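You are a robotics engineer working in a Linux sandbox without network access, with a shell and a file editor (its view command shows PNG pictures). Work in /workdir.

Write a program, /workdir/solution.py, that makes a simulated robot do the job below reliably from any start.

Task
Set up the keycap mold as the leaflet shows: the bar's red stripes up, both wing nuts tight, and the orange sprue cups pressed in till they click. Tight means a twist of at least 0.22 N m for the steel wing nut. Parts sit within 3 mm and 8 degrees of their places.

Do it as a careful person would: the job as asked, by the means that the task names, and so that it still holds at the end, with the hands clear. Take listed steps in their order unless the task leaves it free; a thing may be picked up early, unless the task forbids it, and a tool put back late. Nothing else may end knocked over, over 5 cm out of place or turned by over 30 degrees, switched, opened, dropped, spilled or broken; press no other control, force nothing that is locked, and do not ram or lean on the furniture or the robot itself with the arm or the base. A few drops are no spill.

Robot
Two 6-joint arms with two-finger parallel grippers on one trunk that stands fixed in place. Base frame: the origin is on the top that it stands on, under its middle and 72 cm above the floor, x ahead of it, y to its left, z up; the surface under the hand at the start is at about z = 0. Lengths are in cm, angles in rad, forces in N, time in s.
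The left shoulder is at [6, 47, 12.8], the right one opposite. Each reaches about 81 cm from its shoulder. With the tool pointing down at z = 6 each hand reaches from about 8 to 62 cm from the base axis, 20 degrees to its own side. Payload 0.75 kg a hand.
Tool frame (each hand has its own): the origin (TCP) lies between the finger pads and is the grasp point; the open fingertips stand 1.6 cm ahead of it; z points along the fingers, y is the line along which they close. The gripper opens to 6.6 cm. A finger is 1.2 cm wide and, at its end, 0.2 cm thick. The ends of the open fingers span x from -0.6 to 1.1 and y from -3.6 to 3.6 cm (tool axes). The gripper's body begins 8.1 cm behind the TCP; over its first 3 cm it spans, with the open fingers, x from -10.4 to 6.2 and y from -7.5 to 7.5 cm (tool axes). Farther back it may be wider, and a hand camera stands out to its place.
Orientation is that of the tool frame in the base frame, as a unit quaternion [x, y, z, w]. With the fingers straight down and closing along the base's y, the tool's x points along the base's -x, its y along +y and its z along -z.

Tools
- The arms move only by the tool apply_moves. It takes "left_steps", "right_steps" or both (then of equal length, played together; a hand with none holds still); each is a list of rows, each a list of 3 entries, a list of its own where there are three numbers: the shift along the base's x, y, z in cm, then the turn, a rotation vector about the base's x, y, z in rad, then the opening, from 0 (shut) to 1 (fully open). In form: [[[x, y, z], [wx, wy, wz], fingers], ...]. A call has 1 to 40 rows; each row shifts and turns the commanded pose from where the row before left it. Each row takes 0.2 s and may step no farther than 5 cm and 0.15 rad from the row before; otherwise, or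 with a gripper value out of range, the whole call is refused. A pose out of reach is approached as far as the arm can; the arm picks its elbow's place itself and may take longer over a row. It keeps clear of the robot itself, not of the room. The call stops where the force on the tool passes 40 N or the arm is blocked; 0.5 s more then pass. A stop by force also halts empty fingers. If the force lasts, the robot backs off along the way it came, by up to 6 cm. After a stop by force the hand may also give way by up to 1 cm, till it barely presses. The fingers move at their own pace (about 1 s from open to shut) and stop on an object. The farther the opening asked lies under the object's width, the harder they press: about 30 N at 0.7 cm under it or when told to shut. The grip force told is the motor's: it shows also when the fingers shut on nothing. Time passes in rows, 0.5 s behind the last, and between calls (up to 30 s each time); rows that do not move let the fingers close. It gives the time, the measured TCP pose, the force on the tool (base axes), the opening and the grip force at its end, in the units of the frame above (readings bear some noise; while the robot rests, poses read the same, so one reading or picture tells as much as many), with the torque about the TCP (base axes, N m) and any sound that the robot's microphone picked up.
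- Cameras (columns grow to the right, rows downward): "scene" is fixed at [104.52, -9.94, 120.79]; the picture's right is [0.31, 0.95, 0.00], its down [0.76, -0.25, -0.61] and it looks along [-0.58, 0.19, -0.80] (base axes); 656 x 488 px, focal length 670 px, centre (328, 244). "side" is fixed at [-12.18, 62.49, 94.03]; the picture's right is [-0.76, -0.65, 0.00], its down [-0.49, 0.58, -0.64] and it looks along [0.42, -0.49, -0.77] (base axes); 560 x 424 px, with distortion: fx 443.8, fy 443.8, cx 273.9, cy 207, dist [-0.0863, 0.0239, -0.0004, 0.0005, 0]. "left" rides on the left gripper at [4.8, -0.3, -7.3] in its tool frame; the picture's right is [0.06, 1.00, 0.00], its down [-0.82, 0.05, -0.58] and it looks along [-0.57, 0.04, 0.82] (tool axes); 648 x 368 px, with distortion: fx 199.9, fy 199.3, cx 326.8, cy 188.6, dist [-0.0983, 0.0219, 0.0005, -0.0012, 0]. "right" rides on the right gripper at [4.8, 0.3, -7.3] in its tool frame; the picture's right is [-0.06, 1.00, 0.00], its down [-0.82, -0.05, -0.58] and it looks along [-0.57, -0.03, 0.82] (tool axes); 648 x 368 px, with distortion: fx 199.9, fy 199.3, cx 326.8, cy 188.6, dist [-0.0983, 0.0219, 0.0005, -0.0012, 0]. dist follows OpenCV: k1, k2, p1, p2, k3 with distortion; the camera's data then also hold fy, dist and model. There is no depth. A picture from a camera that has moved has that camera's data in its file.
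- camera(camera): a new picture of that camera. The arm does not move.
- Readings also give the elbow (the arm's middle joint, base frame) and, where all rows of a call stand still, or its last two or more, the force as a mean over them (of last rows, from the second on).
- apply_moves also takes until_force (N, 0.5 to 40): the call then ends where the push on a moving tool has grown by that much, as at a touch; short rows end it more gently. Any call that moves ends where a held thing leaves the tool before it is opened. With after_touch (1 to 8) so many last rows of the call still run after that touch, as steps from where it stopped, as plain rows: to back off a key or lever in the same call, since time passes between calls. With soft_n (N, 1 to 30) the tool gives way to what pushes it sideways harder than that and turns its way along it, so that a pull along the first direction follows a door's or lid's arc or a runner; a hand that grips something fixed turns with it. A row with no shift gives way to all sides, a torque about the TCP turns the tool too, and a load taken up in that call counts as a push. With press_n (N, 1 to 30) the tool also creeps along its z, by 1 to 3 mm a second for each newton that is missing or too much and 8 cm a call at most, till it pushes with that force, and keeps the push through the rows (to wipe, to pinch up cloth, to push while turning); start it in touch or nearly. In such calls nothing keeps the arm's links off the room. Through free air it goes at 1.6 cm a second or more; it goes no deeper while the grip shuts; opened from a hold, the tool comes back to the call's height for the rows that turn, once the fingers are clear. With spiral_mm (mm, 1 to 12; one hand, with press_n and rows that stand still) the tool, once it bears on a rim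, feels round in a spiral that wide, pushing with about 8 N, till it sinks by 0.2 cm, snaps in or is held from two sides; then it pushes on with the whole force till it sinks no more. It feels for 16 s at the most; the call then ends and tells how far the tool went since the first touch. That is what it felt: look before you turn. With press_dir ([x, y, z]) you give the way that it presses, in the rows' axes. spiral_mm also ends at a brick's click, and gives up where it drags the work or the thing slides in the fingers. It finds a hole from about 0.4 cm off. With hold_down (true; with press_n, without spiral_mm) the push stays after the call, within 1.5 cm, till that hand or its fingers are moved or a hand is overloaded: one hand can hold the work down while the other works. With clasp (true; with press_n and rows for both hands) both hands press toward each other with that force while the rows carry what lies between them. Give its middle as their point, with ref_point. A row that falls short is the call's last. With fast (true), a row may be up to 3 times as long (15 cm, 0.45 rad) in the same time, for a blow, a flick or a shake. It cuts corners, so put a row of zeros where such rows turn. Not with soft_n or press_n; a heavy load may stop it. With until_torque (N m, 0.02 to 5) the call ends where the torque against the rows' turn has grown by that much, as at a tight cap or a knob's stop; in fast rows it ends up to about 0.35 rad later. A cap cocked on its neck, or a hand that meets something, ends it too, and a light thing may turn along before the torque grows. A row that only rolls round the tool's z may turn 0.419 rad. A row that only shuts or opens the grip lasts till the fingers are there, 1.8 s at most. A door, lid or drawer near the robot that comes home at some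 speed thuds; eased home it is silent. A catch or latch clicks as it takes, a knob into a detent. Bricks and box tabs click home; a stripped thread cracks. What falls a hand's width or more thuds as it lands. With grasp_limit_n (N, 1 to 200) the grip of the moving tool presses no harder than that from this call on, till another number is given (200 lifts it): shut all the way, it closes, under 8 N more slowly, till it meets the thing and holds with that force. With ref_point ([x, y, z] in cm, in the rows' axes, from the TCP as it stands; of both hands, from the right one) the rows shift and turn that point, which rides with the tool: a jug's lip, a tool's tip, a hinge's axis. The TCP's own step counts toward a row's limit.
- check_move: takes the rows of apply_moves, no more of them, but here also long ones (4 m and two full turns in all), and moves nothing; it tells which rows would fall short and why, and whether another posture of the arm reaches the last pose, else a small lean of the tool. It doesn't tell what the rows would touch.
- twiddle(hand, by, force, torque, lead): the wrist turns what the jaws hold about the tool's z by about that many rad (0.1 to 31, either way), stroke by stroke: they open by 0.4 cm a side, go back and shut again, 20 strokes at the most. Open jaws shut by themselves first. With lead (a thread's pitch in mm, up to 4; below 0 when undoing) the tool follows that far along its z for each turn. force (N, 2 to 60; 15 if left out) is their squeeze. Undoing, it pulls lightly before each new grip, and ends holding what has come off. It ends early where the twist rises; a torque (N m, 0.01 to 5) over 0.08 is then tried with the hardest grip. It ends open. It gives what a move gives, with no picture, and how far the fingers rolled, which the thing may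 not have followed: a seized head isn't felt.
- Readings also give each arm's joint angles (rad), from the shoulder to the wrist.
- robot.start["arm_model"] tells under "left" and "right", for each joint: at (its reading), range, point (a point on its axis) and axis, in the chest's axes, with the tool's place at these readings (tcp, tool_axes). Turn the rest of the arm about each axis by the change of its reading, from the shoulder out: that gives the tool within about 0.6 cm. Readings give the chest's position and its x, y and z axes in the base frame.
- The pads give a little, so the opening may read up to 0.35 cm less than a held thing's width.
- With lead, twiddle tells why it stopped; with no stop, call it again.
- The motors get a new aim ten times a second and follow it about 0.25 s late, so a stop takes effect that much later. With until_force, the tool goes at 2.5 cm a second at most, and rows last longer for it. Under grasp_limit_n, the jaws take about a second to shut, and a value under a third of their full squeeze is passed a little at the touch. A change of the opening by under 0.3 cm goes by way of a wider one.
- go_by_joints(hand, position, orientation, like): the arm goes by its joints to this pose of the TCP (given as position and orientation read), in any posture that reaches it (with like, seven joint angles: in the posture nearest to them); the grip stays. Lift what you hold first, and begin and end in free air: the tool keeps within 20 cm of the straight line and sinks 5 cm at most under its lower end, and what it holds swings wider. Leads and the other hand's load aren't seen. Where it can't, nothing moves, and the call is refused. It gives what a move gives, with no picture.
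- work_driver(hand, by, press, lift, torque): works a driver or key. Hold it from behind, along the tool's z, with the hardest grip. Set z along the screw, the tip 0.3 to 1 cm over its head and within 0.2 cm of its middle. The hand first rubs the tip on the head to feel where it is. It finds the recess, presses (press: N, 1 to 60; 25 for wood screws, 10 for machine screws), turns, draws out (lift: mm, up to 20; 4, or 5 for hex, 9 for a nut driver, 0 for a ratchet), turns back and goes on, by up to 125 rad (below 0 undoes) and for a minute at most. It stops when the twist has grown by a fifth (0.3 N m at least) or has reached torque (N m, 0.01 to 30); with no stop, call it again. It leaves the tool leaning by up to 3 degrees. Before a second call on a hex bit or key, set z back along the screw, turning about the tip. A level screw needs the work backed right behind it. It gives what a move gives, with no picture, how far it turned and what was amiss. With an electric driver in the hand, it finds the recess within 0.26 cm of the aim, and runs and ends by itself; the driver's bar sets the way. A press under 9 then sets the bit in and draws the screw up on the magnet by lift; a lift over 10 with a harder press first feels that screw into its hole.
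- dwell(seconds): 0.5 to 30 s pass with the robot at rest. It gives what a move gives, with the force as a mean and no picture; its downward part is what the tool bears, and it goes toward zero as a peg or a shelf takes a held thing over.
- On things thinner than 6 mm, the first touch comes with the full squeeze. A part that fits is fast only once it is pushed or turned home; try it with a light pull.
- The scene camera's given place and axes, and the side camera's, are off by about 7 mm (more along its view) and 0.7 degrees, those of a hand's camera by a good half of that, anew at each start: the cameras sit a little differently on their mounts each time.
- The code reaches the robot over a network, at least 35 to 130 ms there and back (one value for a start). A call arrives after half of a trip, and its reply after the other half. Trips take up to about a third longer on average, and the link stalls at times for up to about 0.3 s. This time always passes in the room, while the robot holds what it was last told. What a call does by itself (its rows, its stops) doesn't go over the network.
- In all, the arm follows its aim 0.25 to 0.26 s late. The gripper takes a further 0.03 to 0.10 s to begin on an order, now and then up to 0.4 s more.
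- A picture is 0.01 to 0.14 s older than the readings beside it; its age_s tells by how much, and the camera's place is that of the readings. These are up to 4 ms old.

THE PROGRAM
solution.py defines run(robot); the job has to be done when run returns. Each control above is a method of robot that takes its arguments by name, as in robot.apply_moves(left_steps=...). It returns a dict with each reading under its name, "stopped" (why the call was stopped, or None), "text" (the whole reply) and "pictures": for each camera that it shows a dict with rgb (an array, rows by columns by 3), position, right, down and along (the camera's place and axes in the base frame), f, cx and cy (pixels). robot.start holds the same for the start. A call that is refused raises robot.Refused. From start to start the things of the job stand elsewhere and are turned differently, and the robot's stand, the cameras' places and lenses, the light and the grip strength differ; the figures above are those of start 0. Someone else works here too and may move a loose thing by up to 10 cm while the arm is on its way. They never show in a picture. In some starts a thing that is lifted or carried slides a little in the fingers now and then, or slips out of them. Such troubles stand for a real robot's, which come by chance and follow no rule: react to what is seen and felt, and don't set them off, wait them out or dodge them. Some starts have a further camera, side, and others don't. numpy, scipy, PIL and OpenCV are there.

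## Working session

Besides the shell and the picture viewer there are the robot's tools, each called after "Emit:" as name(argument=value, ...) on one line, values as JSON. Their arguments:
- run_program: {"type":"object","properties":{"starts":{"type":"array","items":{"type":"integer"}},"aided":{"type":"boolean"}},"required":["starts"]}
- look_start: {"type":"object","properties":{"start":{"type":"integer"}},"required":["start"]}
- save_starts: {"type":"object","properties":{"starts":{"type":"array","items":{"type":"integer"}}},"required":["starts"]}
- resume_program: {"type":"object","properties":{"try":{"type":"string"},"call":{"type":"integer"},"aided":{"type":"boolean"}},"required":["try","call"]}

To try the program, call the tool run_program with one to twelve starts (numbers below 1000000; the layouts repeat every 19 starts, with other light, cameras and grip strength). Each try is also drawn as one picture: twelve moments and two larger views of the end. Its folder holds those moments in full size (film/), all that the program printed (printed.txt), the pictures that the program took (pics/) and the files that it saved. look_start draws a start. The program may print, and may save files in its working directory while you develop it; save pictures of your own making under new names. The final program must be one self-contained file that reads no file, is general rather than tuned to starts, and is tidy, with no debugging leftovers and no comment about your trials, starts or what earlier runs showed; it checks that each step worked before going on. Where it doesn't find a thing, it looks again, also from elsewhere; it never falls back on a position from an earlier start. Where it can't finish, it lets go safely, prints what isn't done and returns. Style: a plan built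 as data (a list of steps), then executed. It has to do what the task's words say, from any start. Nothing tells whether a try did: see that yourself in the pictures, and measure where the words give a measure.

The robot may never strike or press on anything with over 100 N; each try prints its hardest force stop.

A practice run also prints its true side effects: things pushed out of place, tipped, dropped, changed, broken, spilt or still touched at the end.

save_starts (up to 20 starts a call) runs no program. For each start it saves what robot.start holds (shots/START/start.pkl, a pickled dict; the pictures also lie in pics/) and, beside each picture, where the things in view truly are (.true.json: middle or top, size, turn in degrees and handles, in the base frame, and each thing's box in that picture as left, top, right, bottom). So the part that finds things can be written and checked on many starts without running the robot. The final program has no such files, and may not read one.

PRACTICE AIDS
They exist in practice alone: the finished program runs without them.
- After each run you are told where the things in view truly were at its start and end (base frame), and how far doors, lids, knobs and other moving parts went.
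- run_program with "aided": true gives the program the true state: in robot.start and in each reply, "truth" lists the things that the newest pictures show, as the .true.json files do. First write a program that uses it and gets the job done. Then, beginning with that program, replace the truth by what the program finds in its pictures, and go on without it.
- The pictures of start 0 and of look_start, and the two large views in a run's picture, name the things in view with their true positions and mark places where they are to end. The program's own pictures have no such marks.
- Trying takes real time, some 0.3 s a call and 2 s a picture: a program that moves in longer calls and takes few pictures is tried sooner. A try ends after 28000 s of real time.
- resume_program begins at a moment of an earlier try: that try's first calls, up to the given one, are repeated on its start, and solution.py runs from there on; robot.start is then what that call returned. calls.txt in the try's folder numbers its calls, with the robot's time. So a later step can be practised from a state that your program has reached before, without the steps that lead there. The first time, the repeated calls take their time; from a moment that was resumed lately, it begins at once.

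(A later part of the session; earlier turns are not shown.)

```bash
cd /workdir; cat src/g_job.py
```

```text
# ---------------------------------------------------------------- the job

LOOKOUTS = [(25, 12, 21), (34, 26, 17), (21, 27, 17), (36, 8, 18), (20, 5, 18), (40, 36, 20), (26, 40, 20)]
IN_FINGERS = (0.25, 0.02, 0.35, 0.01, 0.08, 0.01)
ON_STUD = (0.02, 0.02, 0.03, 0.003, 0.003, 0.15)
AT_REST = (0.25, 0.25, 0.02, 0.004, 0.004, 0.08)
LET_GO = (0.1, 0.1, 0.15, 0.03, 0.03, 0.03)
OPEN_BY = 1.4
FAR_EDGE = 47.0
WING_GAP = 2.2  # the fingers clear a nut's hub but not its wings
WING_LEAD, WING_TOUCH = 1.15, 0.85  # how far the wings are ahead of the fingers as these close in, and as they push
WRIST_END, FREE_TURNS = 1.9, 5
TIGHT = 0.22  # N m
ATTEMPTS = 5


class Job:
    def __init__(self, robot):
        self.robot, self.world = robot, World()
        self.arms = [Arm(robot, self.world, name) for name in ("left", "right")]
        add = self.world.add_thing
        self.base, self.bar = add("clamp base", None), add("clamp bar", Bar())
        self.blocks = [add(f"{colour} block", Block(colour)) for colour in LENGTHS]
        self.cores = [add(f"core for the {colour} block", Core(colour)) for colour in LENGTHS]
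        self.cups = [add(f"sprue cup {i + 1}", Cup()) for i in range(3)]
        self.nuts = [add(f"wing nut {i + 1}", Nut()) for i in range(2)]

    # ---- looking

    def look(self, arm):
        """Takes a picture with a hand's camera and notes which of the known things nearby it shows."""
        view = arm.look()
        view.seen = {}
        for thing in self.world.things:
            near = 45 if thing in (self.base, self.bar) else 26
            if thing.known and norm(thing.pose[:3, 3] - arm.camera.pose[:3, 3]) < near:
                shift = IN_FINGERS if thing.parent is arm else None if thing.parent else AT_REST
                view.seen[thing] = self.world.observe(view, thing, shift=shift)
        return view

    def lookouts(self, arm):
        return [frame((x, y * arm.side, z)) @ DOWN for x, y, z in LOOKOUTS]

    def calibrate(self, arm):
        """Finds the camera's place from the fingers, and the arm's errors from the base."""
        fingers = False
        for lookout in self.lookouts(arm):
            self.travel(arm, lookout, FULL_GAP)
            view = arm.look()
            fingers = self.world.observe(view, arm, 0.75) or fingers
            still_there = self.base.known and self.world.observe(view, self.base, 0.7, AT_REST)
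            if (still_there or find_base(view, self.base)) and fingers:
                return
        raise Trouble(f"the {arm.name} hand's camera does not find the clamp base")

    def survey(self):
        """Looks from one place after another till every part is found."""
        for index, arm in itertools.product(range(len(LOOKOUTS)), self.arms):
            if all(part.known for part in self.world.things):
                return
            self.travel(arm, self.lookouts(arm)[index], FULL_GAP)
            view = self.look(arm)
            for part in self.world.things:
                if not part.known:
                    find_part(view, part)
        missing = [part.name for part in self.world.things if not part.known]
        if missing:
            raise Trouble("not found: " + ", ".join(missing))

    # ---- moving about

    def load_of(self, arm):
        return next((thing for thing in self.world.things if thing.known and thing.parent is arm), None)

    def glide(self, arm, goal, gap=None):
        """Goes to a pose over whatever lies between."""
        begin, load = arm.pose, self.load_of(arm)
        track = np.linspace(tip_of(begin), tip_of(goal), 40)
        hang = max(0, tip_of(begin)[2] - load.pose[2, 3]) if load else 0
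        radius = 13.5 if load is self.bar else 4.5
        height = next(z for z in np.arange(3.25, 20, 0.25) if clearance(self.world, track, load, z).min() > radius) + 1.2 + hang
        over = [raised(pose, height - tip_of(pose)[2]) for pose in (begin, goal) if tip_of(pose)[2] < height - 0.3]
        arm.move(*over, goal, gap=gap)

    def park(self, arm):
        self.glide(arm, frame((24, 35 * arm.side, 16)) @ DOWN)

    def travel(self, arm, goal, gap=None):
        """Goes to a pose after the other arm has made way."""
        other = self.arms[arm is self.arms[0]]
        track = np.linspace(arm.pose[:2, 3], goal[:2, 3], 20)
        if norm(track - other.pose[:2, 3], axis=1).min() < 23 or other.side * other.pose[1, 3] < 11:
            self.park(other)
        self.glide(arm, goal, gap)

    def home_in(self, arm, goal_now, tolerance, leeway=0.015, must_see=(), tries=5):
        """Looks and corrects till the fingertips are at a goal that is worked out anew from each picture."""
        for attempt in range(tries + 1):
            view = self.look(arm)
            for thing in must_see:
                if not view.seen.get(thing):
                    raise Trouble(f"the {thing.name} is not where it was")
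            goal = goal_now()
            miss, turn = tip_of(goal) - tip_of(arm.pose), turn_of(goal @ inv(arm.pose))
            _p('miss', miss.round(2), np.degrees(turn).round(1))
            if attempt == tries or (norm(miss * (1, 1, 0.25)) < tolerance and abs(turn[2]) < leeway and norm(turn[:2]) < 0.03):
                return
            if norm(miss[:2]) > 0.35 or norm(turn[:2]) > 0.025:
                arm.move(goal, stride=0.5)
            else:
                arm.nudge(goal)

    # ---- picking and placing

    def grips(self, part):
        """Tool poses, in a part's frame, that hold it from above; the later ones lean more."""
        shape = part.shape
        for lean in (0,) if isinstance(shape, (Nut, Bar)) else (0, 0.14, -0.14, 0.28, -0.28):
            yield (frame((0, 0, shape.height - shape.grip_depth), (0, lean, 0)) @ DOWN
                   @ frame((0 if isinstance(shape, Nut) else -Fingers.MIDDLE, 0, -Fingers.TIP)))

    def holds(self, arm, part, grip, pose, step, lift):
        """The turns of a part about its z at which an arm can hold it in a pose, each with its cost and the hand's roll."""
        for angle in np.arange(0, 6.2, step):
            turn = frame(turn=(0, 0, angle))
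            tool = pose @ turn @ grip
            joints, room = arm.posture(raised(tool, lift))
            free = self.world.distance(transform(tool, Fingers.hull(part.shape.width + OPEN_BY)), part)
            if room > 0 and free > 0:
                overhang = transform(tool, [(-10.4, y, -10) for y in (-7.5, 7.5)])[:, 0].max() - FAR_EDGE
                cost = 4 * max(0, 0.35 - room) + 4 * max(0, 0.7 - free) + 0.2 * max(0, overhang) + 0.15 * abs(joints[5])
                yield cost, turn, joints[5] * arm.wrist_way

    def choose(self, part, origin, target, step):
        """The best arm, grip and turns of the part at both ends for bringing it from one pose to another."""
        options = []
        for arm, grip in itertools.product(self.arms, self.grips(part)):
            ends = list(self.holds(arm, part, grip, target, step, part.shape.entry + 2))
            for first, last in itertools.product(ends and self.holds(arm, part, grip, origin, part.shape.period, 5), ends):
                cost = first[0] + last[0] + 4 * tilt_of(grip @ DOWN) + 0.15 * abs(first[2] - last[2])
                if not isinstance(part.shape, (Nut, Cup)):
                    cost += 0.5 * abs(yaw_of(target @ last[1] @ inv(origin @ first[1])))
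                options.append((cost, arm, grip, first[1], last[1]))
        return min(options, key=lambda option: option[0], default=None)

    def reach_for(self, arm, part, grip):
        """Brings the open fingers around a part."""
        shape = part.shape
        self.travel(arm, raised(part.pose @ grip, shape.grip_depth + 1.7), shape.width + OPEN_BY)
        if not part.parent:
            part.loosen((0.1, 0.1, 0, 0, 0, 0.03))
        if not self.look(arm).seen.get(part):
            if not part.parent:
                part.local = None
            raise Trouble(f"the {part.name} is not where it was")
        arm.move(part.pose @ grip, stride=1.0)
        self.home_in(arm, lambda: part.pose @ grip, 0.13, must_see=[part])

    def grasps(self, arm, part):
        return abs(arm.shape.gap - part.shape.width + 0.12) < 0.3

    def shut_on(self, arm, part):
        arm.set_gap(part.shape.width - 1.2)
        if not self.grasps(arm, part):
            raise Trouble(f"the {part.name} is not in the fingers")

    def pick(self, arm, part, grip):
        _p('pick', part.name, arm.name, np.degrees(tilt_of(grip @ DOWN)).round(), grip=grip)
        self.reach_for(arm, part, grip)
        self.shut_on(arm, part)
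        held = inv(arm.pose) @ part.pose
        held[1, 3] = 0
        part.origin = part.pose
        part.put(arm, held, (0.06, 0.05, 0.06, 0.02, 0.03, 0.02))
        arm.heard.clear()

    def offset(self, part, seat):
        """A part's twist away from its seat on the base."""
        return log_twist(inv(self.base.pose @ seat) @ part.pose)

    def rise(self, part, seat):
        """How far a part, or the bar's higher end, is above its seat."""
        offset = self.offset(part, seat)
        return offset[2] + abs(offset[4]) * STUD_SPAN * (part is self.bar)

    def over(self, part, seat, height):
        """The tool's pose that has the held part at a height above its seat."""
        return raised(self.base.pose @ seat, height) @ inv(part.local)

    def clicked(self, arm):
        return bool({"snap", "click"} & set(arm.heard))

    def work_down(self, arm, part, seat, aim, level):
        """Lowers a part onto its seat and stirs it there till it has sunk below a level."""
        lower = arm.move if self.offset(part, seat)[2] - aim > 1.5 else arm.nudge
        lower(self.over(part, seat, aim), stride=0.3, touching=True)
        for radius in (0.25, 0.35, None):
            part.loosen((0.05, 0.01, 0.05, 0.005, 0.03, 0.005))
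            seen = self.look(arm).seen.get(part)
            _p('down', self.offset(part, seat).round(3), arm.reply[arm.name + '_contact_force'])
            if (seen and self.rise(part, seat) < level) or (part in self.cups and self.clicked(arm)):
                return True
            if radius:
                arm.stir(self.over(part, seat, self.offset(part, seat)[2] - 0.4), radius)
        return False

    def insert(self, arm, part, seat):
        """Carries a held part to its seat and works it in."""
        entry = part.shape.entry
        self.travel(arm, self.over(part, seat, entry + 1.4))
        part.loosen((0.05, 0.02, 0.05, 0.01, 0.03, 0.01))
        signs = [seen for thing, seen in self.look(arm).seen.items() if self.base in (thing, thing.parent)]
        if False in signs and True not in signs:
            raise Trouble("the mold is not where it was")
        _p('held', part=part)
        for attempt in range(3):
            arm.move(self.over(part, seat, entry + 0.4), stride=0.5)
            self.home_in(arm, lambda: self.over(part, seat, entry + 0.4), 0.08, must_see=[part])
            if all(self.work_down(arm, part, seat, *stage) for stage in part.shape.stages):
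                return
        raise Trouble(f"the {part.name} does not go in")

    def press_home(self, arm, cup, seat):
        for depth in np.arange(0.2, 3, 0.3):
            if self.clicked(arm) or arm.push > 25:
                break
            arm.nudge(self.over(cup, seat, -depth), touching=True)
            _p('press', round(depth, 1), arm.reply[arm.name + '_contact_force'], self.offset(cup, seat))
        if not self.clicked(arm):
            raise Trouble(f"the {cup.name} does not click")

    def let_go(self, arm, width):
        arm.set_gap(width + OPEN_BY)
        arm.move(raised(arm.pose, 3), stride=1.0)

    def release(self, arm, part, seat):
        """Lets go of a part and checks that it stays in its seat."""
        part.put(self.base, seat, LET_GO)
        self.let_go(arm, part.shape.width)
        seen, offset = self.look(arm).seen.get(part), self.offset(part, seat)
        _p('left', offset.round(3), self.rise(part, seat).round(2))
        if not seen:
            part.local = None
        if not seen or norm(offset[:2]) > 0.3 or offset[2] > 0.25 or norm(offset[3:5]) > 0.1:
            raise Trouble(f"the {part.name} does not sit right")

    def set_down(self, arm, part, pose):
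        self.travel(arm, raised(pose, 1.2) @ inv(part.local))
        self.look(arm)
        arm.move(raised(pose, -0.1) @ inv(part.local), stride=0.4, touching=True)
        part.put(None, frame(np.append(part.pose[:2, 3] - pose[:2, 3], 0)) @ pose, AT_REST)
        self.let_go(arm, part.shape.width)
        self.look(arm)

    def relays(self, part, seat, top):
        """Ways of bringing a part to a bare spot of the board from which an arm can bring it to its seat."""
        for x, y in itertools.product((0, -4, 4), (8.5, -8.5)):
            spot = self.base.pose @ frame((x, y, 0))
            if top.bare(spot[:2, 3], 2.5) > 0.97 and clearance(self.world, [spot[:2, 3]], part)[0] > 3:
                there = self.choose(part, part.pose, spot, np.pi / 2)
                on = there and self.choose(part, spot @ there[4], self.base.pose @ seat, part.shape.symmetry)
                if on:
                    yield (there[0] + on[0], *there[1:4], spot @ there[4])

    def pass_on(self, part, seat):
        """Sets a part down within reach of the arm that can seat it."""
        arm = min(self.arms, key=lambda arm: norm(arm.points[1] - part.pose[:3, 3]))
        for lookout in sorted(self.lookouts(arm), key=lambda pose: norm((pose - self.base.pose)[:2, 3]))[:3]:
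            self.travel(arm, lookout, FULL_GAP)
            options = list(self.relays(part, seat, TopView(self.look(arm), BOARD_TOP)))
            if options:
                _, arm, grip, turn, spot = min(options, key=lambda option: option[0])
                _p('spot', len(options), spot[:2, 3])
                part.put(None, part.pose @ turn, AT_REST)
                self.pick(arm, part, grip)
                return self.set_down(arm, part, spot)
        raise Trouble(f"no arm can bring the {part.name} to its place")

    def mount(self, part):
        self.survey()
        seat = part.seat
        for _ in range(3):
            choice = self.choose(part, part.pose, self.base.pose @ seat, part.shape.symmetry)
            if choice:
                break
            self.pass_on(part, seat)
        else:
            raise Trouble(f"no arm can bring the {part.name} to its place")
        _, arm, grip, a, b = choice
        seat = seat @ b
        part.put(None, part.pose @ a, AT_REST)
        self.pick(arm, part, grip)
        self.insert(arm, part, seat)
        if part in self.cups:
            self.press_home(arm, part, seat)
        self.release(arm, part, seat)
        if part in self.nuts:
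            part.put(self.base, level(seat[:2, 3], seat[2, 3], yaw_of(part.local)), ON_STUD)
            part.turned, part.idle_twists = 0.0, []

    # ---- turning the nuts

    def take_hold(self, nut):
        """Puts the open fingers around a nut on its stud, behind its wings, with the wrist wound back."""
        grip = frame(turn=(0, 0, WING_LEAD)) @ next(self.grips(nut))
        options = [(cost - 0.15 * abs(roll) + abs(roll + 1.6), arm, turn) for arm in self.arms
                   for cost, turn, roll in self.holds(arm, nut, grip, nut.pose, np.pi, 3)]
        if not options:
            raise Trouble(f"no arm can turn the {nut.name}")
        _, arm, turn = min(options, key=lambda option: option[0])
        nut.put(self.base, nut.local @ turn, ON_STUD)
        self.reach_for(arm, nut, grip)
        arm.set_gap(WING_GAP)
        return arm, grip

    def turn(self, arm, nut, by, **options):
        """Rolls the hand clockwise; the sides of the fingers push the nut's wings ahead of them."""
        play = wrap(yaw_of(inv(nut.pose) @ arm.pose) - np.pi / 2, np.pi) + np.pi / 2 - WING_TOUCH
        by = max(0, arm.roll(by, **options) - max(0, play))
        nut.put(self.base, nut.local @ frame((0, 0, -PITCH * by / (2 * np.pi)), (0, 0, -by)), ON_STUD)
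        nut.turned += by

    def wind_back(self, arm, nut, grip):
        arm.set_gap(Nut.width + OPEN_BY)
        by = np.pi * (arm.wrist > WRIST_END - 1)
        nut.put(self.base, nut.local @ frame(turn=(0, 0, by)), ON_STUD)
        arm.roll(WING_TOUCH - WING_LEAD - by)
        self.home_in(arm, lambda: nut.pose @ grip, 0.2, 0.12, must_see=[nut])
        arm.set_gap(WING_GAP)

    def feel_tight(self, arm, nut):
        """Turns a nut on in small steps; true once the twist, less the wrist's friction, is well above the one asked."""
        twists = [0.0, 0.0]
        for _ in range(30):
            self.turn(arm, nut, 0.025, until_torque=4 * TIGHT)
            twists.append(arm.twist - np.median(nut.idle_twists))
            _p('fine', round(arm.wrist, 2), arm.twist, arm.shape.gap, arm.reply[arm.name + '_grip_force'], _truth('nut'))
            if np.mean(twists[-3:]) > 1.5 * TIGHT or twists[-1] > 2.3 * TIGHT:
                return True
        return False

    def screw(self, nut, tighten):
        """Runs a nut down the free part of its stud and then, if asked, slowly on till it is tight."""
        arm, grip = self.take_hold(nut)
        for _ in range(30):
            free = FREE_TURNS * 2 * np.pi - nut.turned
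            if free > 0.5:
                self.turn(arm, nut, min(free + 0.3, WRIST_END - arm.wrist), until_torque=TIGHT)
                nut.idle_twists.append(arm.twist)
            elif tighten:
                self.turn(arm, nut, WRIST_END - arm.wrist, step=0.125, until_torque=1.3 * TIGHT)
            else:
                break
            _p('stroke', round(nut.turned / 2 / np.pi, 2), round(arm.wrist, 2), arm.twist, arm.shape.gap, bool(arm.reply['stopped']), nut.local[2, 3].round(2), _truth('nut'))
            if arm.reply["stopped"] and self.feel_tight(arm, nut):
                break
            if arm.wrist > WRIST_END - 0.5 or arm.twist > TIGHT:
                self.wind_back(arm, nut, grip)
        else:
            raise Trouble(f"the {nut.name} does not get tight")
        self.let_go(arm, Nut.width)
        nut.loosen((0, 0, 0.15, 0, 0, 0))
        if not self.look(arm).seen.get(nut) or nut.local[2, 3] > BAR_TOP + (0.25 if tighten else 0.4):
            raise Trouble(f"the {nut.name} has not come down")
        _p('height', nut.local[2, 3].round(2))

    # ---- the plan

    def get_bearings(self):
        for arm in self.arms:
            self.calibrate(arm)
        self.survey()

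    def mounts(self, parts, xs, z):
        """Steps that bring parts to their seats along the base, the longest way first."""
        for part, x in zip(parts, xs):
            part.seat = frame((x, 0, z))
        parts = sorted(parts, key=lambda part: -norm((self.base.pose @ part.seat - part.pose)[:3, 3]))
        return [(f"put in the {part.name}", self.mount, part) for part in parts]

    def plan(self):
        """The leaflet's steps. Both nuts are down before either is tightened, so that the bar stays level."""
        stations = [self.base.shape.stations[colour] for colour in LENGTHS]
        first, second = self.nuts
        return [*self.mounts(self.blocks, stations, PLATE),
                *self.mounts(self.cores, stations, BLOCK_TOP - Core.entry),
                *self.mounts([self.bar], [0], CORE_TOP),
                *self.mounts(self.nuts, (-STUD_SPAN, STUD_SPAN), STUD_TOP - Nut.entry),
                (f"run down the {second.name}", self.screw, second, False),
                (f"tighten the {first.name}", self.screw, first, True),
                (f"tighten the {second.name}", self.screw, second, True),
                *self.mounts(self.cups, STATIONS, BAR_TOP - Cup.entry)]

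    def free_hands(self):
        """A part that is still held goes back to where it was picked up; one that has got away must be sought."""
        for arm in self.arms:
            part = self.load_of(arm)
            if part and self.grasps(arm, part):
                self.set_down(arm, part, part.origin)
            elif arm.gap < Cup.width + OPEN_BY or part:
                if part:
                    part.local = None
                    _p('LOST', part.name, 'from', part.origin[:3, 3], 'hand', arm.pose[:3, 3], 'call', _D['n'])
                self.let_go(arm, Nut.width)

    def stand_back(self):
        self.free_hands()
        for arm in self.arms:
            self.park(arm)

    def execute(self, step):
        """Does a step. After a mishap it frees the hands, looks for the base again and starts the step over."""
        words, action, *arguments = step
        for attempt in range(ATTEMPTS):
            try:
                if attempt:
                    self.free_hands()
                    self.calibrate(min(self.arms, key=lambda arm: arm.side * arm.pose[1, 3]))
                action(*arguments)
                return True
            except (Trouble, np.linalg.LinAlgError) as trouble:
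                print(f"Trying to {words}: {trouble}")
        return False

    def work_through(self, steps):
        """Executes steps in their order till one fails; gives those that are not done."""
        return list(itertools.dropwhile(self.execute, steps))


def run(robot):
    job = Job(robot)
    undone = job.work_through([("find the parts and set up the mold", job.get_bearings)]) or job.work_through(job.plan())
    undone += job.work_through([("bring the hands clear", job.stand_back)])
    print("Not done: " + "; ".join(step[0] for step in undone) if undone else "The mold is set up.")
```

```bash
cd /workdir; cat src/a_geometry.py src/b_kit.py src/c_vision.py
```

```text
"""Sets up the keycap mold: blocks, cores, clamp bar, wing nuts and sprue cups.

The hand cameras fit edge models of the kit's parts. One Kalman filter holds the parts' poses,
the arms' joint errors and the cameras' mounts. Lengths are in cm, angles in rad.
"""
import itertools
import re

import cv2
import numpy as np
from numpy.linalg import inv, norm
from scipy.spatial.transform import Rotation


class Trouble(Exception):
    """A step did not work out."""


# ---------------------------------------------------------------- geometry

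def frame(shift=(0, 0, 0), turn=(0, 0, 0)):
    """A 4x4 pose from a shift and a rotation vector or matrix."""
    pose = np.eye(4)
    turn = np.array(turn, float)
    pose[:3, :3] = cv2.Rodrigues(turn)[0] if turn.ndim == 1 else Rotation.from_matrix(turn).as_matrix()
    pose[:3, 3] = shift
    return pose


def turn_of(pose):
    return Rotation.from_matrix(pose[:3, :3]).as_rotvec()


def tilt_of(pose):
    return np.arccos(np.clip(pose[2, 2], -1, 1))


def yaw_of(pose):
    return np.arctan2(pose[1, 0], pose[0, 0])


def wrap(angle, period=2 * np.pi):
    return (angle + period / 2) % period - period / 2


def raised(pose, by):
    return frame((0, 0, by)) @ pose


def transform(pose, points):
    return np.asarray(points, float) @ pose[:3, :3].T + pose[:3, 3]


def exp_twists(twists):
    """Rotation matrices and shifts of many twists (shift part first)."""
    v, w = twists[:, :3], twists[:, 3:]
    a = np.maximum(norm(w, axis=1, keepdims=True), 1e-4)
    wv = np.cross(w, v)
    shifts = v + (1 - np.cos(a)) / a ** 2 * wv + (a - np.sin(a)) / a ** 3 * np.cross(w, wv)
    return Rotation.from_rotvec(w).as_matrix(), shifts


def exp_twist(twist):
    turns, shifts = exp_twists(np.asarray(twist, float)[None])
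    return np.block([[turns[0], shifts.T], [0, 0, 0, 1]])


def log_twist(pose):
    p, w = pose[:3, 3], turn_of(pose)
    return np.r_[p - np.cross(w, p) / 2 + np.cross(w, np.cross(w, p)) / 12, w]


def adjoint(pose):
    turn = pose[:3, :3]
    return np.block([[turn, np.cross(pose[:3, 3], turn.T).T], [np.zeros((3, 3)), turn]])


# ---------------------------------------------------------------- the kit
# A part's frame lies under its middle, z up; the fingers close along its y; it goes into its seat by entry.
# A stage of that way is a height above the seat to aim at, and one that the part must then be below.
# An edge is a row of point and tangent; seen by the eye, its colour lies to the tangent's left.

BOARD_TOP = 0.9
PLATE, RIM, STUD_TOP, STUD_SPAN = 1.2, 0.5, 6.8, 11.2
BLOCK_TOP, CORE_TOP, BAR_TOP = 3.4, 4.4, 5.2  # above the base's foot, as are PLATE and STUD_TOP
PITCH = 0.1
STATIONS = (-6.0, 0.0, 6.0)
LENGTHS = {"pink": 3.2, "yellow": 4.15, "teal": 5.1}
CHANNELS = {"light": (1 / 3, 1 / 3, 1 / 3), "red": (1, -1, 0), "pink": (1, -1, 0), "teal": (-1, 1, 0),
            "yellow": (0.5, 0.5, -1), "orange": (1, 0, -1)}


def segment(a, b, count, trim=0.2):
    a, b = np.array(a, float), np.array(b, float)
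    length = norm(b - a)
    trim = min(trim, length / 3)
    along = np.linspace(trim, length - trim, count)[:, None]
    return np.c_[a + along * (b - a) / length, np.tile((b - a) / length, (count, 1))]


def rectangle(middle, half_x, half_y, counts, trim=0.2):
    corners = np.array([(-1, -1, 0), (1, -1, 0), (1, 1, 0), (-1, 1, 0)]) * (half_x, half_y, 0) + middle
    return np.vstack([segment(corners[i], corners[(i + 1) % 4], counts[i % 2], trim) for i in range(4)])


def arc(middle, radius, count, start=0.0, span=2 * np.pi):
    a = start + (np.arange(count) + 0.5) * span / count
    return np.c_[radius * np.c_[np.cos(a), np.sin(a), 0 * a] + middle, -np.sin(a), np.cos(a), 0 * a]


def reverse(edges):
    return edges * (1, 1, 1, -1, -1, -1)


def box_silhouette(middle, half, eye):
    """The edges between the faces of a box that the eye sees and those that it doesn't."""
    half = np.array(half)
    faces = [(n, n @ (eye - middle) > abs(n) @ half) for n in np.vstack([np.eye(3), -np.eye(3)])]
    edges = []
    for (a, sees_a), (b, sees_b) in itertools.product(faces, faces):
        if sees_a and not sees_b and a @ b == 0:
            centre, reach = middle + (a + b) * half, np.cross(a, b) * half
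            edges.append(segment(centre - reach, centre + reach, 2 + int(5 * norm(reach)), 0.3))
    return np.vstack(edges or [np.zeros((0, 6))])


def cone_silhouette(low, high, eye):
    """The outline of a cut cone around the z axis; low and high are its ends' (radius, z)."""
    toward = np.arctan2(eye[1], eye[0])
    radius = low[0] + (high[0] - low[0]) * (eye[2] - low[1]) / (high[1] - low[1])
    seen = np.arccos(np.clip(radius / max(norm(eye[:2]), 1e-6), -1, 1))
    near, far = (toward - seen, 2 * seen), (toward + seen, 2 * (np.pi - seen))
    top, bottom = ((0, 0, high[1]), high[0]), ((0, 0, low[1]), low[0])
    edges = [arc(*top, 24, *far) if eye[2] > high[1] else reverse(arc(*top, 14, *near)),
             reverse(arc(*bottom, 20, *far)) if eye[2] < low[1] else arc(*bottom, 1 + int(10 * seen), *near)]
    if 1 < seen < 2:
        for side, ends in ((1, (low, high)), (-1, (high, low))):
            x, y = np.cos(toward + side * seen), np.sin(toward + side * seen)
            edges.append(segment(*[(r * x, r * y, z) for r, z in ends], 4))
    return np.vstack(edges)


class Shape:
    seen, found = 0.6, 0.8  # the share of its edges that must show where it is expected, and where it is sought
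    period = np.pi  # it looks the same when turned so far
    symmetry = np.pi  # it fits its seat when turned so far


class Base(Shape):
    """The clamp base. A coloured tag beside each of its pockets tells which block goes there."""
    TAGS = 2.8

    def __init__(self, colours):
        self.stations = dict(zip(colours, STATIONS))
        self.solids = [((0, 0, PLATE / 2), (13, 3.6, PLATE / 2))]
        self.solids += [((x, 0, STUD_TOP / 2), (0.35, 0.35, STUD_TOP / 2)) for x in (-STUD_SPAN, STUD_SPAN)]
        self.solids += [((x, 0, PLATE + RIM / 2), (LENGTHS[colour] / 2 + 0.38, 1.98, RIM / 2))
                        for colour, x in self.stations.items()]

    def outline(self, eye):
        for colour, x in self.stations.items():
            yield colour, rectangle((x, self.TAGS, PLATE), 1.2, 0.4, (8, 4))
            yield "light", rectangle((x, 0, PLATE + RIM), LENGTHS[colour] / 2 + 0.375, 1.975, (10, 8), 0.45)
            yield "light", reverse(rectangle((x, 0, PLATE + RIM), LENGTHS[colour] / 2 + 0.07, 1.67, (10, 8)))


class Block(Shape):
    height, width, grip_depth, entry = 2.2, 3.2, 1.3, RIM
    stages = [(-0.1, 0.2)]

    def __init__(self, colour):
        self.colour, self.length = colour, LENGTHS[colour]
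        self.solids = [((0, 0, 1.1), (self.length / 2, 1.6, 1.1))]
        if self.length == self.width:
            self.period = np.pi / 2

    def outline(self, eye):
        yield self.colour, box_silhouette(*self.solids[0], eye)


class Core(Shape):
    height, width, grip_depth, entry, colour, found = 1.6, 3.2, 0.8, 0.6, "white", 0.9
    stages = [(0.0, 0.3)]

    def __init__(self, station):
        self.length = LENGTHS[station]
        half = (self.height - self.entry) / 2
        self.solids = [((0, 0, self.entry + half), (self.length / 2, 1.6, half))]
        if self.length == self.width:
            self.period = np.pi / 2

    def outline(self, eye):
        yield "light", box_silhouette(*self.solids[0], eye)
        top = rectangle((0, 0, self.height), self.length / 2, 1.6, (8, 8))
        sight = eye - top[:, :3]
        yield "light", top[np.cross(sight, top[:, 3:])[:, 2] > 0.02 * (sight ** 2).sum(1)]  # above a side in full view
        yield "light", reverse(arc((0, 0, self.height), 0.2, 12))


class Bar(Shape):
    height, width, length, grip_depth, entry, colour = 0.8, 3.0, 25.2, 0.68, STUD_TOP - CORE_TOP, "red"
    stages = [(entry - 0.6, entry - 0.3), (-0.2, 0.13)]
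    solids = [((0, 0, 0.4), (12.6, 1.5, 0.4))]

    def outline(self, eye):
        yield "light", rectangle((0, 0, 0.8), 12.6, 1.5, (30, 6))
        for side in (-1, 1):
            yield "red", rectangle((0, side * 1.125, 0.8), 9.5, 0.175, (24, 2))
            yield "light", reverse(arc((side * STUD_SPAN, 0, 0.8), 0.35, 12))
        for x in STATIONS:
            yield "light", reverse(arc((x, 0, 0.8), 0.525, 20))


class Nut(Shape):
    height, width, length, grip_depth, entry, colour = 1.9, 3.6, 1.6, 1.35, 1.0, "steel"
    seen, found, symmetry = 0.45, 0.66, np.pi / 4
    stages = [(0.4, 0.7), (0.05, 0.4)]
    solids = [((0, 0, 0.5), (0.75, 0.75, 0.5))] + [((0, y, 1.2), (0.15, 0.5, 0.7)) for y in (-1.3, 1.3)]
    WING = [(0.6, 1.0), (1.24, 1.9), (1.8, 1.9), (1.8, 1.0), (0.8, 0.2)]

    def outline(self, eye):
        yield "light", reverse(arc((0, 0, self.entry), 0.31, 16))
        if norm(eye[:2]) > 2:
            yield "any", arc((0, 0, 0), 0.8, 16, np.arctan2(eye[1], eye[0]) - 1.2, 2.4)
        for side in (-1, 1):
            yield "any", arc((0, 0, self.entry), 0.8, 9, side * np.pi / 2 + 0.6, np.pi - 1.2)
            for x in (-0.15, 0.15):
                corners = [(x, side * y, z) for y, z in self.WING[:5 if x * eye[0] > 0.3 else 3]]
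                for a, b in zip(corners, corners[1:]):
                    yield "any", segment(a, b, 1 + int(4 * norm(np.subtract(a, b))), 0.15)


class Cup(Shape):
    height, width, length, grip_depth, entry, colour = 2.2, 2.3, 2.3, 1.05, 0.7, "orange"
    period = symmetry = np.pi / 4
    stages = [(0.1, 0.4)]
    solids = [((0, 0, 1.45), (1.1, 1.1, 0.75)), ((0, 0, 0.35), (0.5, 0.5, 0.35))]

    def outline(self, eye):
        yield "orange", cone_silhouette((1.05, self.entry), (1.15, self.height), eye)
        yield "light", reverse(arc((0, 0, self.height), 0.97, 20))


class Fingers(Shape):
    """The two fingers in the tool's frame."""
    TIP, MIDDLE = 1.6, 0.26
    solids = []
    gap = 6.6

    def corners(self, outer, inner):
        """The silhouette of the finger at +y, so far up its outer and its inner ridge."""
        y = self.gap / 2 + 0.01
        ridge, front, back = np.array([(0.76, y + 0.15, self.TIP), (0.76, y, self.TIP), (-0.23, y, self.TIP)])
        return np.array([ridge + outer * np.array((0.204, 0.43, -1)), ridge, front, back,
                         back + inner * np.array((-0.347, 0.093, -1))])

    @classmethod
    def hull(cls, gap):
        """Points on and in both fingers."""
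        return np.array([(x, side * (gap / 2 + y), cls.TIP - up) for up in np.arange(0, 5.5, 0.75) for side in (-1, 1)
                         for x in np.linspace(-0.23 - 0.35 * up, 0.76 + 0.2 * up, 5)
                         for y in np.linspace(0, 0.15 + 0.43 * up, 3)])

    def outline(self, eye):
        c = self.corners(3, 4)
        edges = reverse(np.vstack([segment(c[0], c[1], 14), segment(c[2], c[3], 8), segment(c[3], c[4], 14)]))
        yield "light", edges
        yield "light", edges * (1, -1, 1, -1, 1, -1)


# ---------------------------------------------------------------- pictures

class Picture:
    DIRECTIONS = 12

    def __init__(self, data):
        self.given_pose = frame(data["position"], np.array([data["right"], data["down"], data["along"]]).T)
        self.focal = np.array([data["f"], data.get("fy", data["f"])])
        self.centre = np.array([data["cx"], data["cy"]]) - 0.5
        self.dist = np.array(data.get("dist", np.zeros(5)), float)
        rgb = np.asarray(data["rgb"], np.float32)
        self.size = np.array(rgb.shape[1::-1])
        self.rgb = self.balanced(rgb)
        self._channels, self._distances = {}, {}

    @staticmethod
    def balanced(rgb):
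        """Evens out a hand camera's colour cast, which shows on the dark fingers, and its brightness."""
        some = cv2.blur(rgb, (5, 5))[::4, ::4].reshape(-1, 3)
        cast = some[np.argsort(some.sum(1))[:len(some) // 4]].mean(0) * (0.97, 1, 1.06) + 0.1
        gain = cast.mean() / cast
        some = some * gain
        greys = some[(np.ptp(some, axis=1) < 0.2 * some.max(1)) & (some.min(1) > 60) & (some.max(1) < 220)]
        return rgb * np.float32(gain * 120 / (np.median(greys) if len(greys) > 100 else 120))

    def project(self, points):
        z = np.maximum(points[..., 2], 0.3)
        x, y = points[..., 0] / z, points[..., 1] / z
        r = x * x + y * y
        k1, k2, p1, p2, k3 = self.dist
        gain = 1 + r * (k1 + r * (k2 + r * k3))
        bent = np.stack([x * gain + 2 * p1 * x * y + p2 * (r + 2 * x * x),
                         y * gain + 2 * p2 * x * y + p1 * (r + 2 * y * y)], -1)
        return bent * self.focal + self.centre

    def inside(self, pixels, margin=4):
        return ((pixels >= margin) & (pixels <= self.size - 1 - margin)).all(-1)

    def pixels_and_normals(self, pose, edges):
        pixels = self.project(transform(pose, edges[:, :3]))
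        along = self.project(transform(pose, edges[:, :3] + 0.01 * edges[:, 3:])) - pixels
        along /= norm(along, axis=1, keepdims=True) + 1e-12
        return pixels, along[:, ::-1] * (1, -1)

    def channel(self, name):
        name = "light" if name == "any" else name
        if name not in self._channels:
            self._channels[name] = cv2.GaussianBlur(self.rgb @ np.float32(CHANNELS[name]), (0, 0), 0.6)
        return self._channels[name]

    def light_at(self, points):
        return cv2.remap(self.channel("light"), self.project(points)[None].astype(np.float32), None, cv2.INTER_LINEAR)[0]

    def distances(self, name):
        """For each direction, how far every pixel is from an edge that rises in that direction."""
        if name not in self._distances:
            smooth = cv2.GaussianBlur(self.channel(name), (0, 0), 0.7)
            gx, gy = cv2.Sobel(smooth, cv2.CV_32F, 1, 0), cv2.Sobel(smooth, cv2.CV_32F, 0, 1)
            edge = cv2.Canny(gx.astype(np.int16), gy.astype(np.int16), 25, 42, L2gradient=True) > 0
            rise, maps = np.arctan2(gy[edge], gx[edge]), []
            for k in range(self.DIRECTIONS):
                match = np.cos(rise - 2 * np.pi * k / self.DIRECTIONS)
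                free = np.ones(edge.shape, np.uint8)
                free[edge] = (abs(match) if name == "any" else match) < 0.88
                maps.append(cv2.distanceTransform(free, cv2.DIST_L2, 3))
            self._distances[name] = np.minimum(maps, 99).astype(np.float16)
        return self._distances[name]

    def nearest_edges(self, names, pixels, normals, reach):
        """How far along each normal the best edge lies, and whether there is one."""
        steps = np.arange(-reach - 1, reach + 1.01, 0.5)
        profile = np.zeros((len(pixels), len(steps)))
        for name, aside in itertools.product(sorted(set(names)), (-1, 0, 1)):
            k = names == name
            at = (pixels[k] + aside * normals[k, ::-1] * (1, -1))[:, None] + steps[:, None] * normals[k, None]
            profile[k] += cv2.remap(self.channel(name), at.astype(np.float32), None, cv2.INTER_CUBIC,
                                    borderMode=cv2.BORDER_REPLICATE) / 3
        rise = profile[:, 2:] - profile[:, :-2]
        rise[names == "any"] = abs(rise[names == "any"])
        before, here, after, steps = rise[:, :-2], rise[:, 1:-1], rise[:, 2:], steps[2:-2]
        score = np.where((here >= before) & (here >= after) & (here > 4.5), here, 0)
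        best = np.arange(len(pixels)), (score * np.exp(-0.5 * (steps / reach) ** 2)).argmax(1)
        bend = np.minimum(before[best] - 2 * here[best] + after[best], -1e-6)
        return steps[best[1]] + np.clip(0.25 * (before[best] - after[best]) / bend, -0.5, 0.5), score[best] > 0


class Fit:
    """The pose of an edge model in a picture, from a guess and that guess's covariance."""

    def __init__(self, picture, guess, covariance, edges_at):
        self.picture, self.guess, self.covariance, self.edges_at = picture, guess, covariance, edges_at
        self.pose, self.information = guess, np.zeros((6, 6))
        self.support = self.surprise = 0.0
        names, edges = edges_at(guess)
        self.count = len(edges)
        if self.count >= 16:
            self._search(names, edges)
            self._refine(*edges_at(self.pose))

    def good(self, support=0.6):
        return self.count >= 16 and self.support >= support and self.surprise < 7

    def _flow(self, edges):
        """How the edges' pixels move with a twist of the model."""
        points = edges[:, :3]
        moves = [np.tile(e, (len(points), 1)) for e in np.eye(3)] + [np.cross(e, points) for e in np.eye(3)]
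        pixels = self.picture.project(transform(self.pose, points + 1e-5 * np.array([0 * points] + moves)))
        return (pixels[1:] - pixels[0]) * 1e5

    def _search(self, names, edges):
        """Chamfer matching over poses drawn from the guess's spread, narrowed round by round."""
        picture, random = self.picture, np.random.default_rng(0)
        some = random.permutation(len(edges))[:150]
        names, edges = names[some], edges[some]
        root = np.linalg.cholesky(self.covariance)
        flow = root.T @ self._flow(edges).reshape(6, -1)
        spread, axes = np.linalg.eigh(flow @ flow.T / len(edges) + 1e-9 * np.eye(6))
        spread = np.sqrt(spread)
        if spread[-1] < 1:
            return
        normals = picture.pixels_and_normals(self.pose, edges)[1]
        way = np.round(np.arctan2(normals[:, 1], normals[:, 0]) / (2 * np.pi) * picture.DIRECTIONS).astype(int)
        rounds = [r for r in ((14, 7), (10, 5), (7, 3), (5, 2), (4, 1.2), (3, 0.7), (3, 0)) if r[1] < 1.5 * spread[-1]]
        draws = 1.2 * random.normal(size=(3000 if spread[-1] > 5 else 800, 6))
        draws[0] = 0
        for cap, step in rounds:
            turns, shifts = exp_twists(draws @ root.T)
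            points = transform(self.guess, edges[:, :3] @ turns.transpose(0, 2, 1) + shifts[:, None])
            at = np.clip(picture.project(points) + 0.5, 0, picture.size - 1).astype(int)
            cost = 0.003 * (draws ** 2).sum(1)
            for name in sorted(set(names)):
                k = names == name
                gaps = picture.distances(name)[way[k], at[:, k, 1], at[:, k, 0]].astype(float)
                cost += np.minimum(gaps, cap).sum(1) / cap / len(edges)
            best = draws[np.argsort(cost)[:30]]
            jitter = random.normal(size=(600, 6)) * np.minimum(0.5, 0.6 * step / spread)
            draws = np.vstack([best, np.repeat(best, 20, axis=0) + jitter @ axes.T])
        self.pose = self.guess @ exp_twist(root @ draws[0])

    def _refine(self, names, edges):
        """Robust Gauss-Newton steps; each colour may also bloom by a fraction of a pixel."""
        self.count = len(edges)
        if self.count < 16:
            return
        blooms = (names[:, None] == np.unique(names)).astype(float)
        bloom = np.zeros(blooms.shape[1])
        prior = np.eye(6 + len(bloom)) / 0.25 ** 2
        prior[:6, :6] = inv(self.covariance)
        for reach in (4, 3, 2, 2, 2):
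            pixels, normals = self.picture.pixels_and_normals(self.pose, edges)
            offsets, found = self.picture.nearest_edges(names, pixels, normals, reach)
            offsets -= blooms @ (bloom + 0.2)
            slope = np.c_[(self._flow(edges) * normals).sum(2).T, blooms]
            state, step = np.r_[log_twist(inv(self.guess) @ self.pose), bloom], np.zeros(len(prior))
            for _ in range(3):
                weight = found / (1 + ((offsets - slope @ step) / (0.25 * reach)) ** 2) / 0.6 ** 2
                total = (slope.T * weight) @ slope + prior
                step = np.linalg.solve(total, slope.T @ (weight * offsets) - prior @ state)
            self.pose, bloom = self.pose @ exp_twist(step[:6]), bloom + step[6:]
        self.information = inv(inv(total)[:6, :6]) - prior[:6, :6]
        self.support = np.mean(found & (abs(offsets - slope @ step) < 0.9))
        self.surprise = np.sqrt(state[:6] @ prior[:6, :6] @ state[:6])
```

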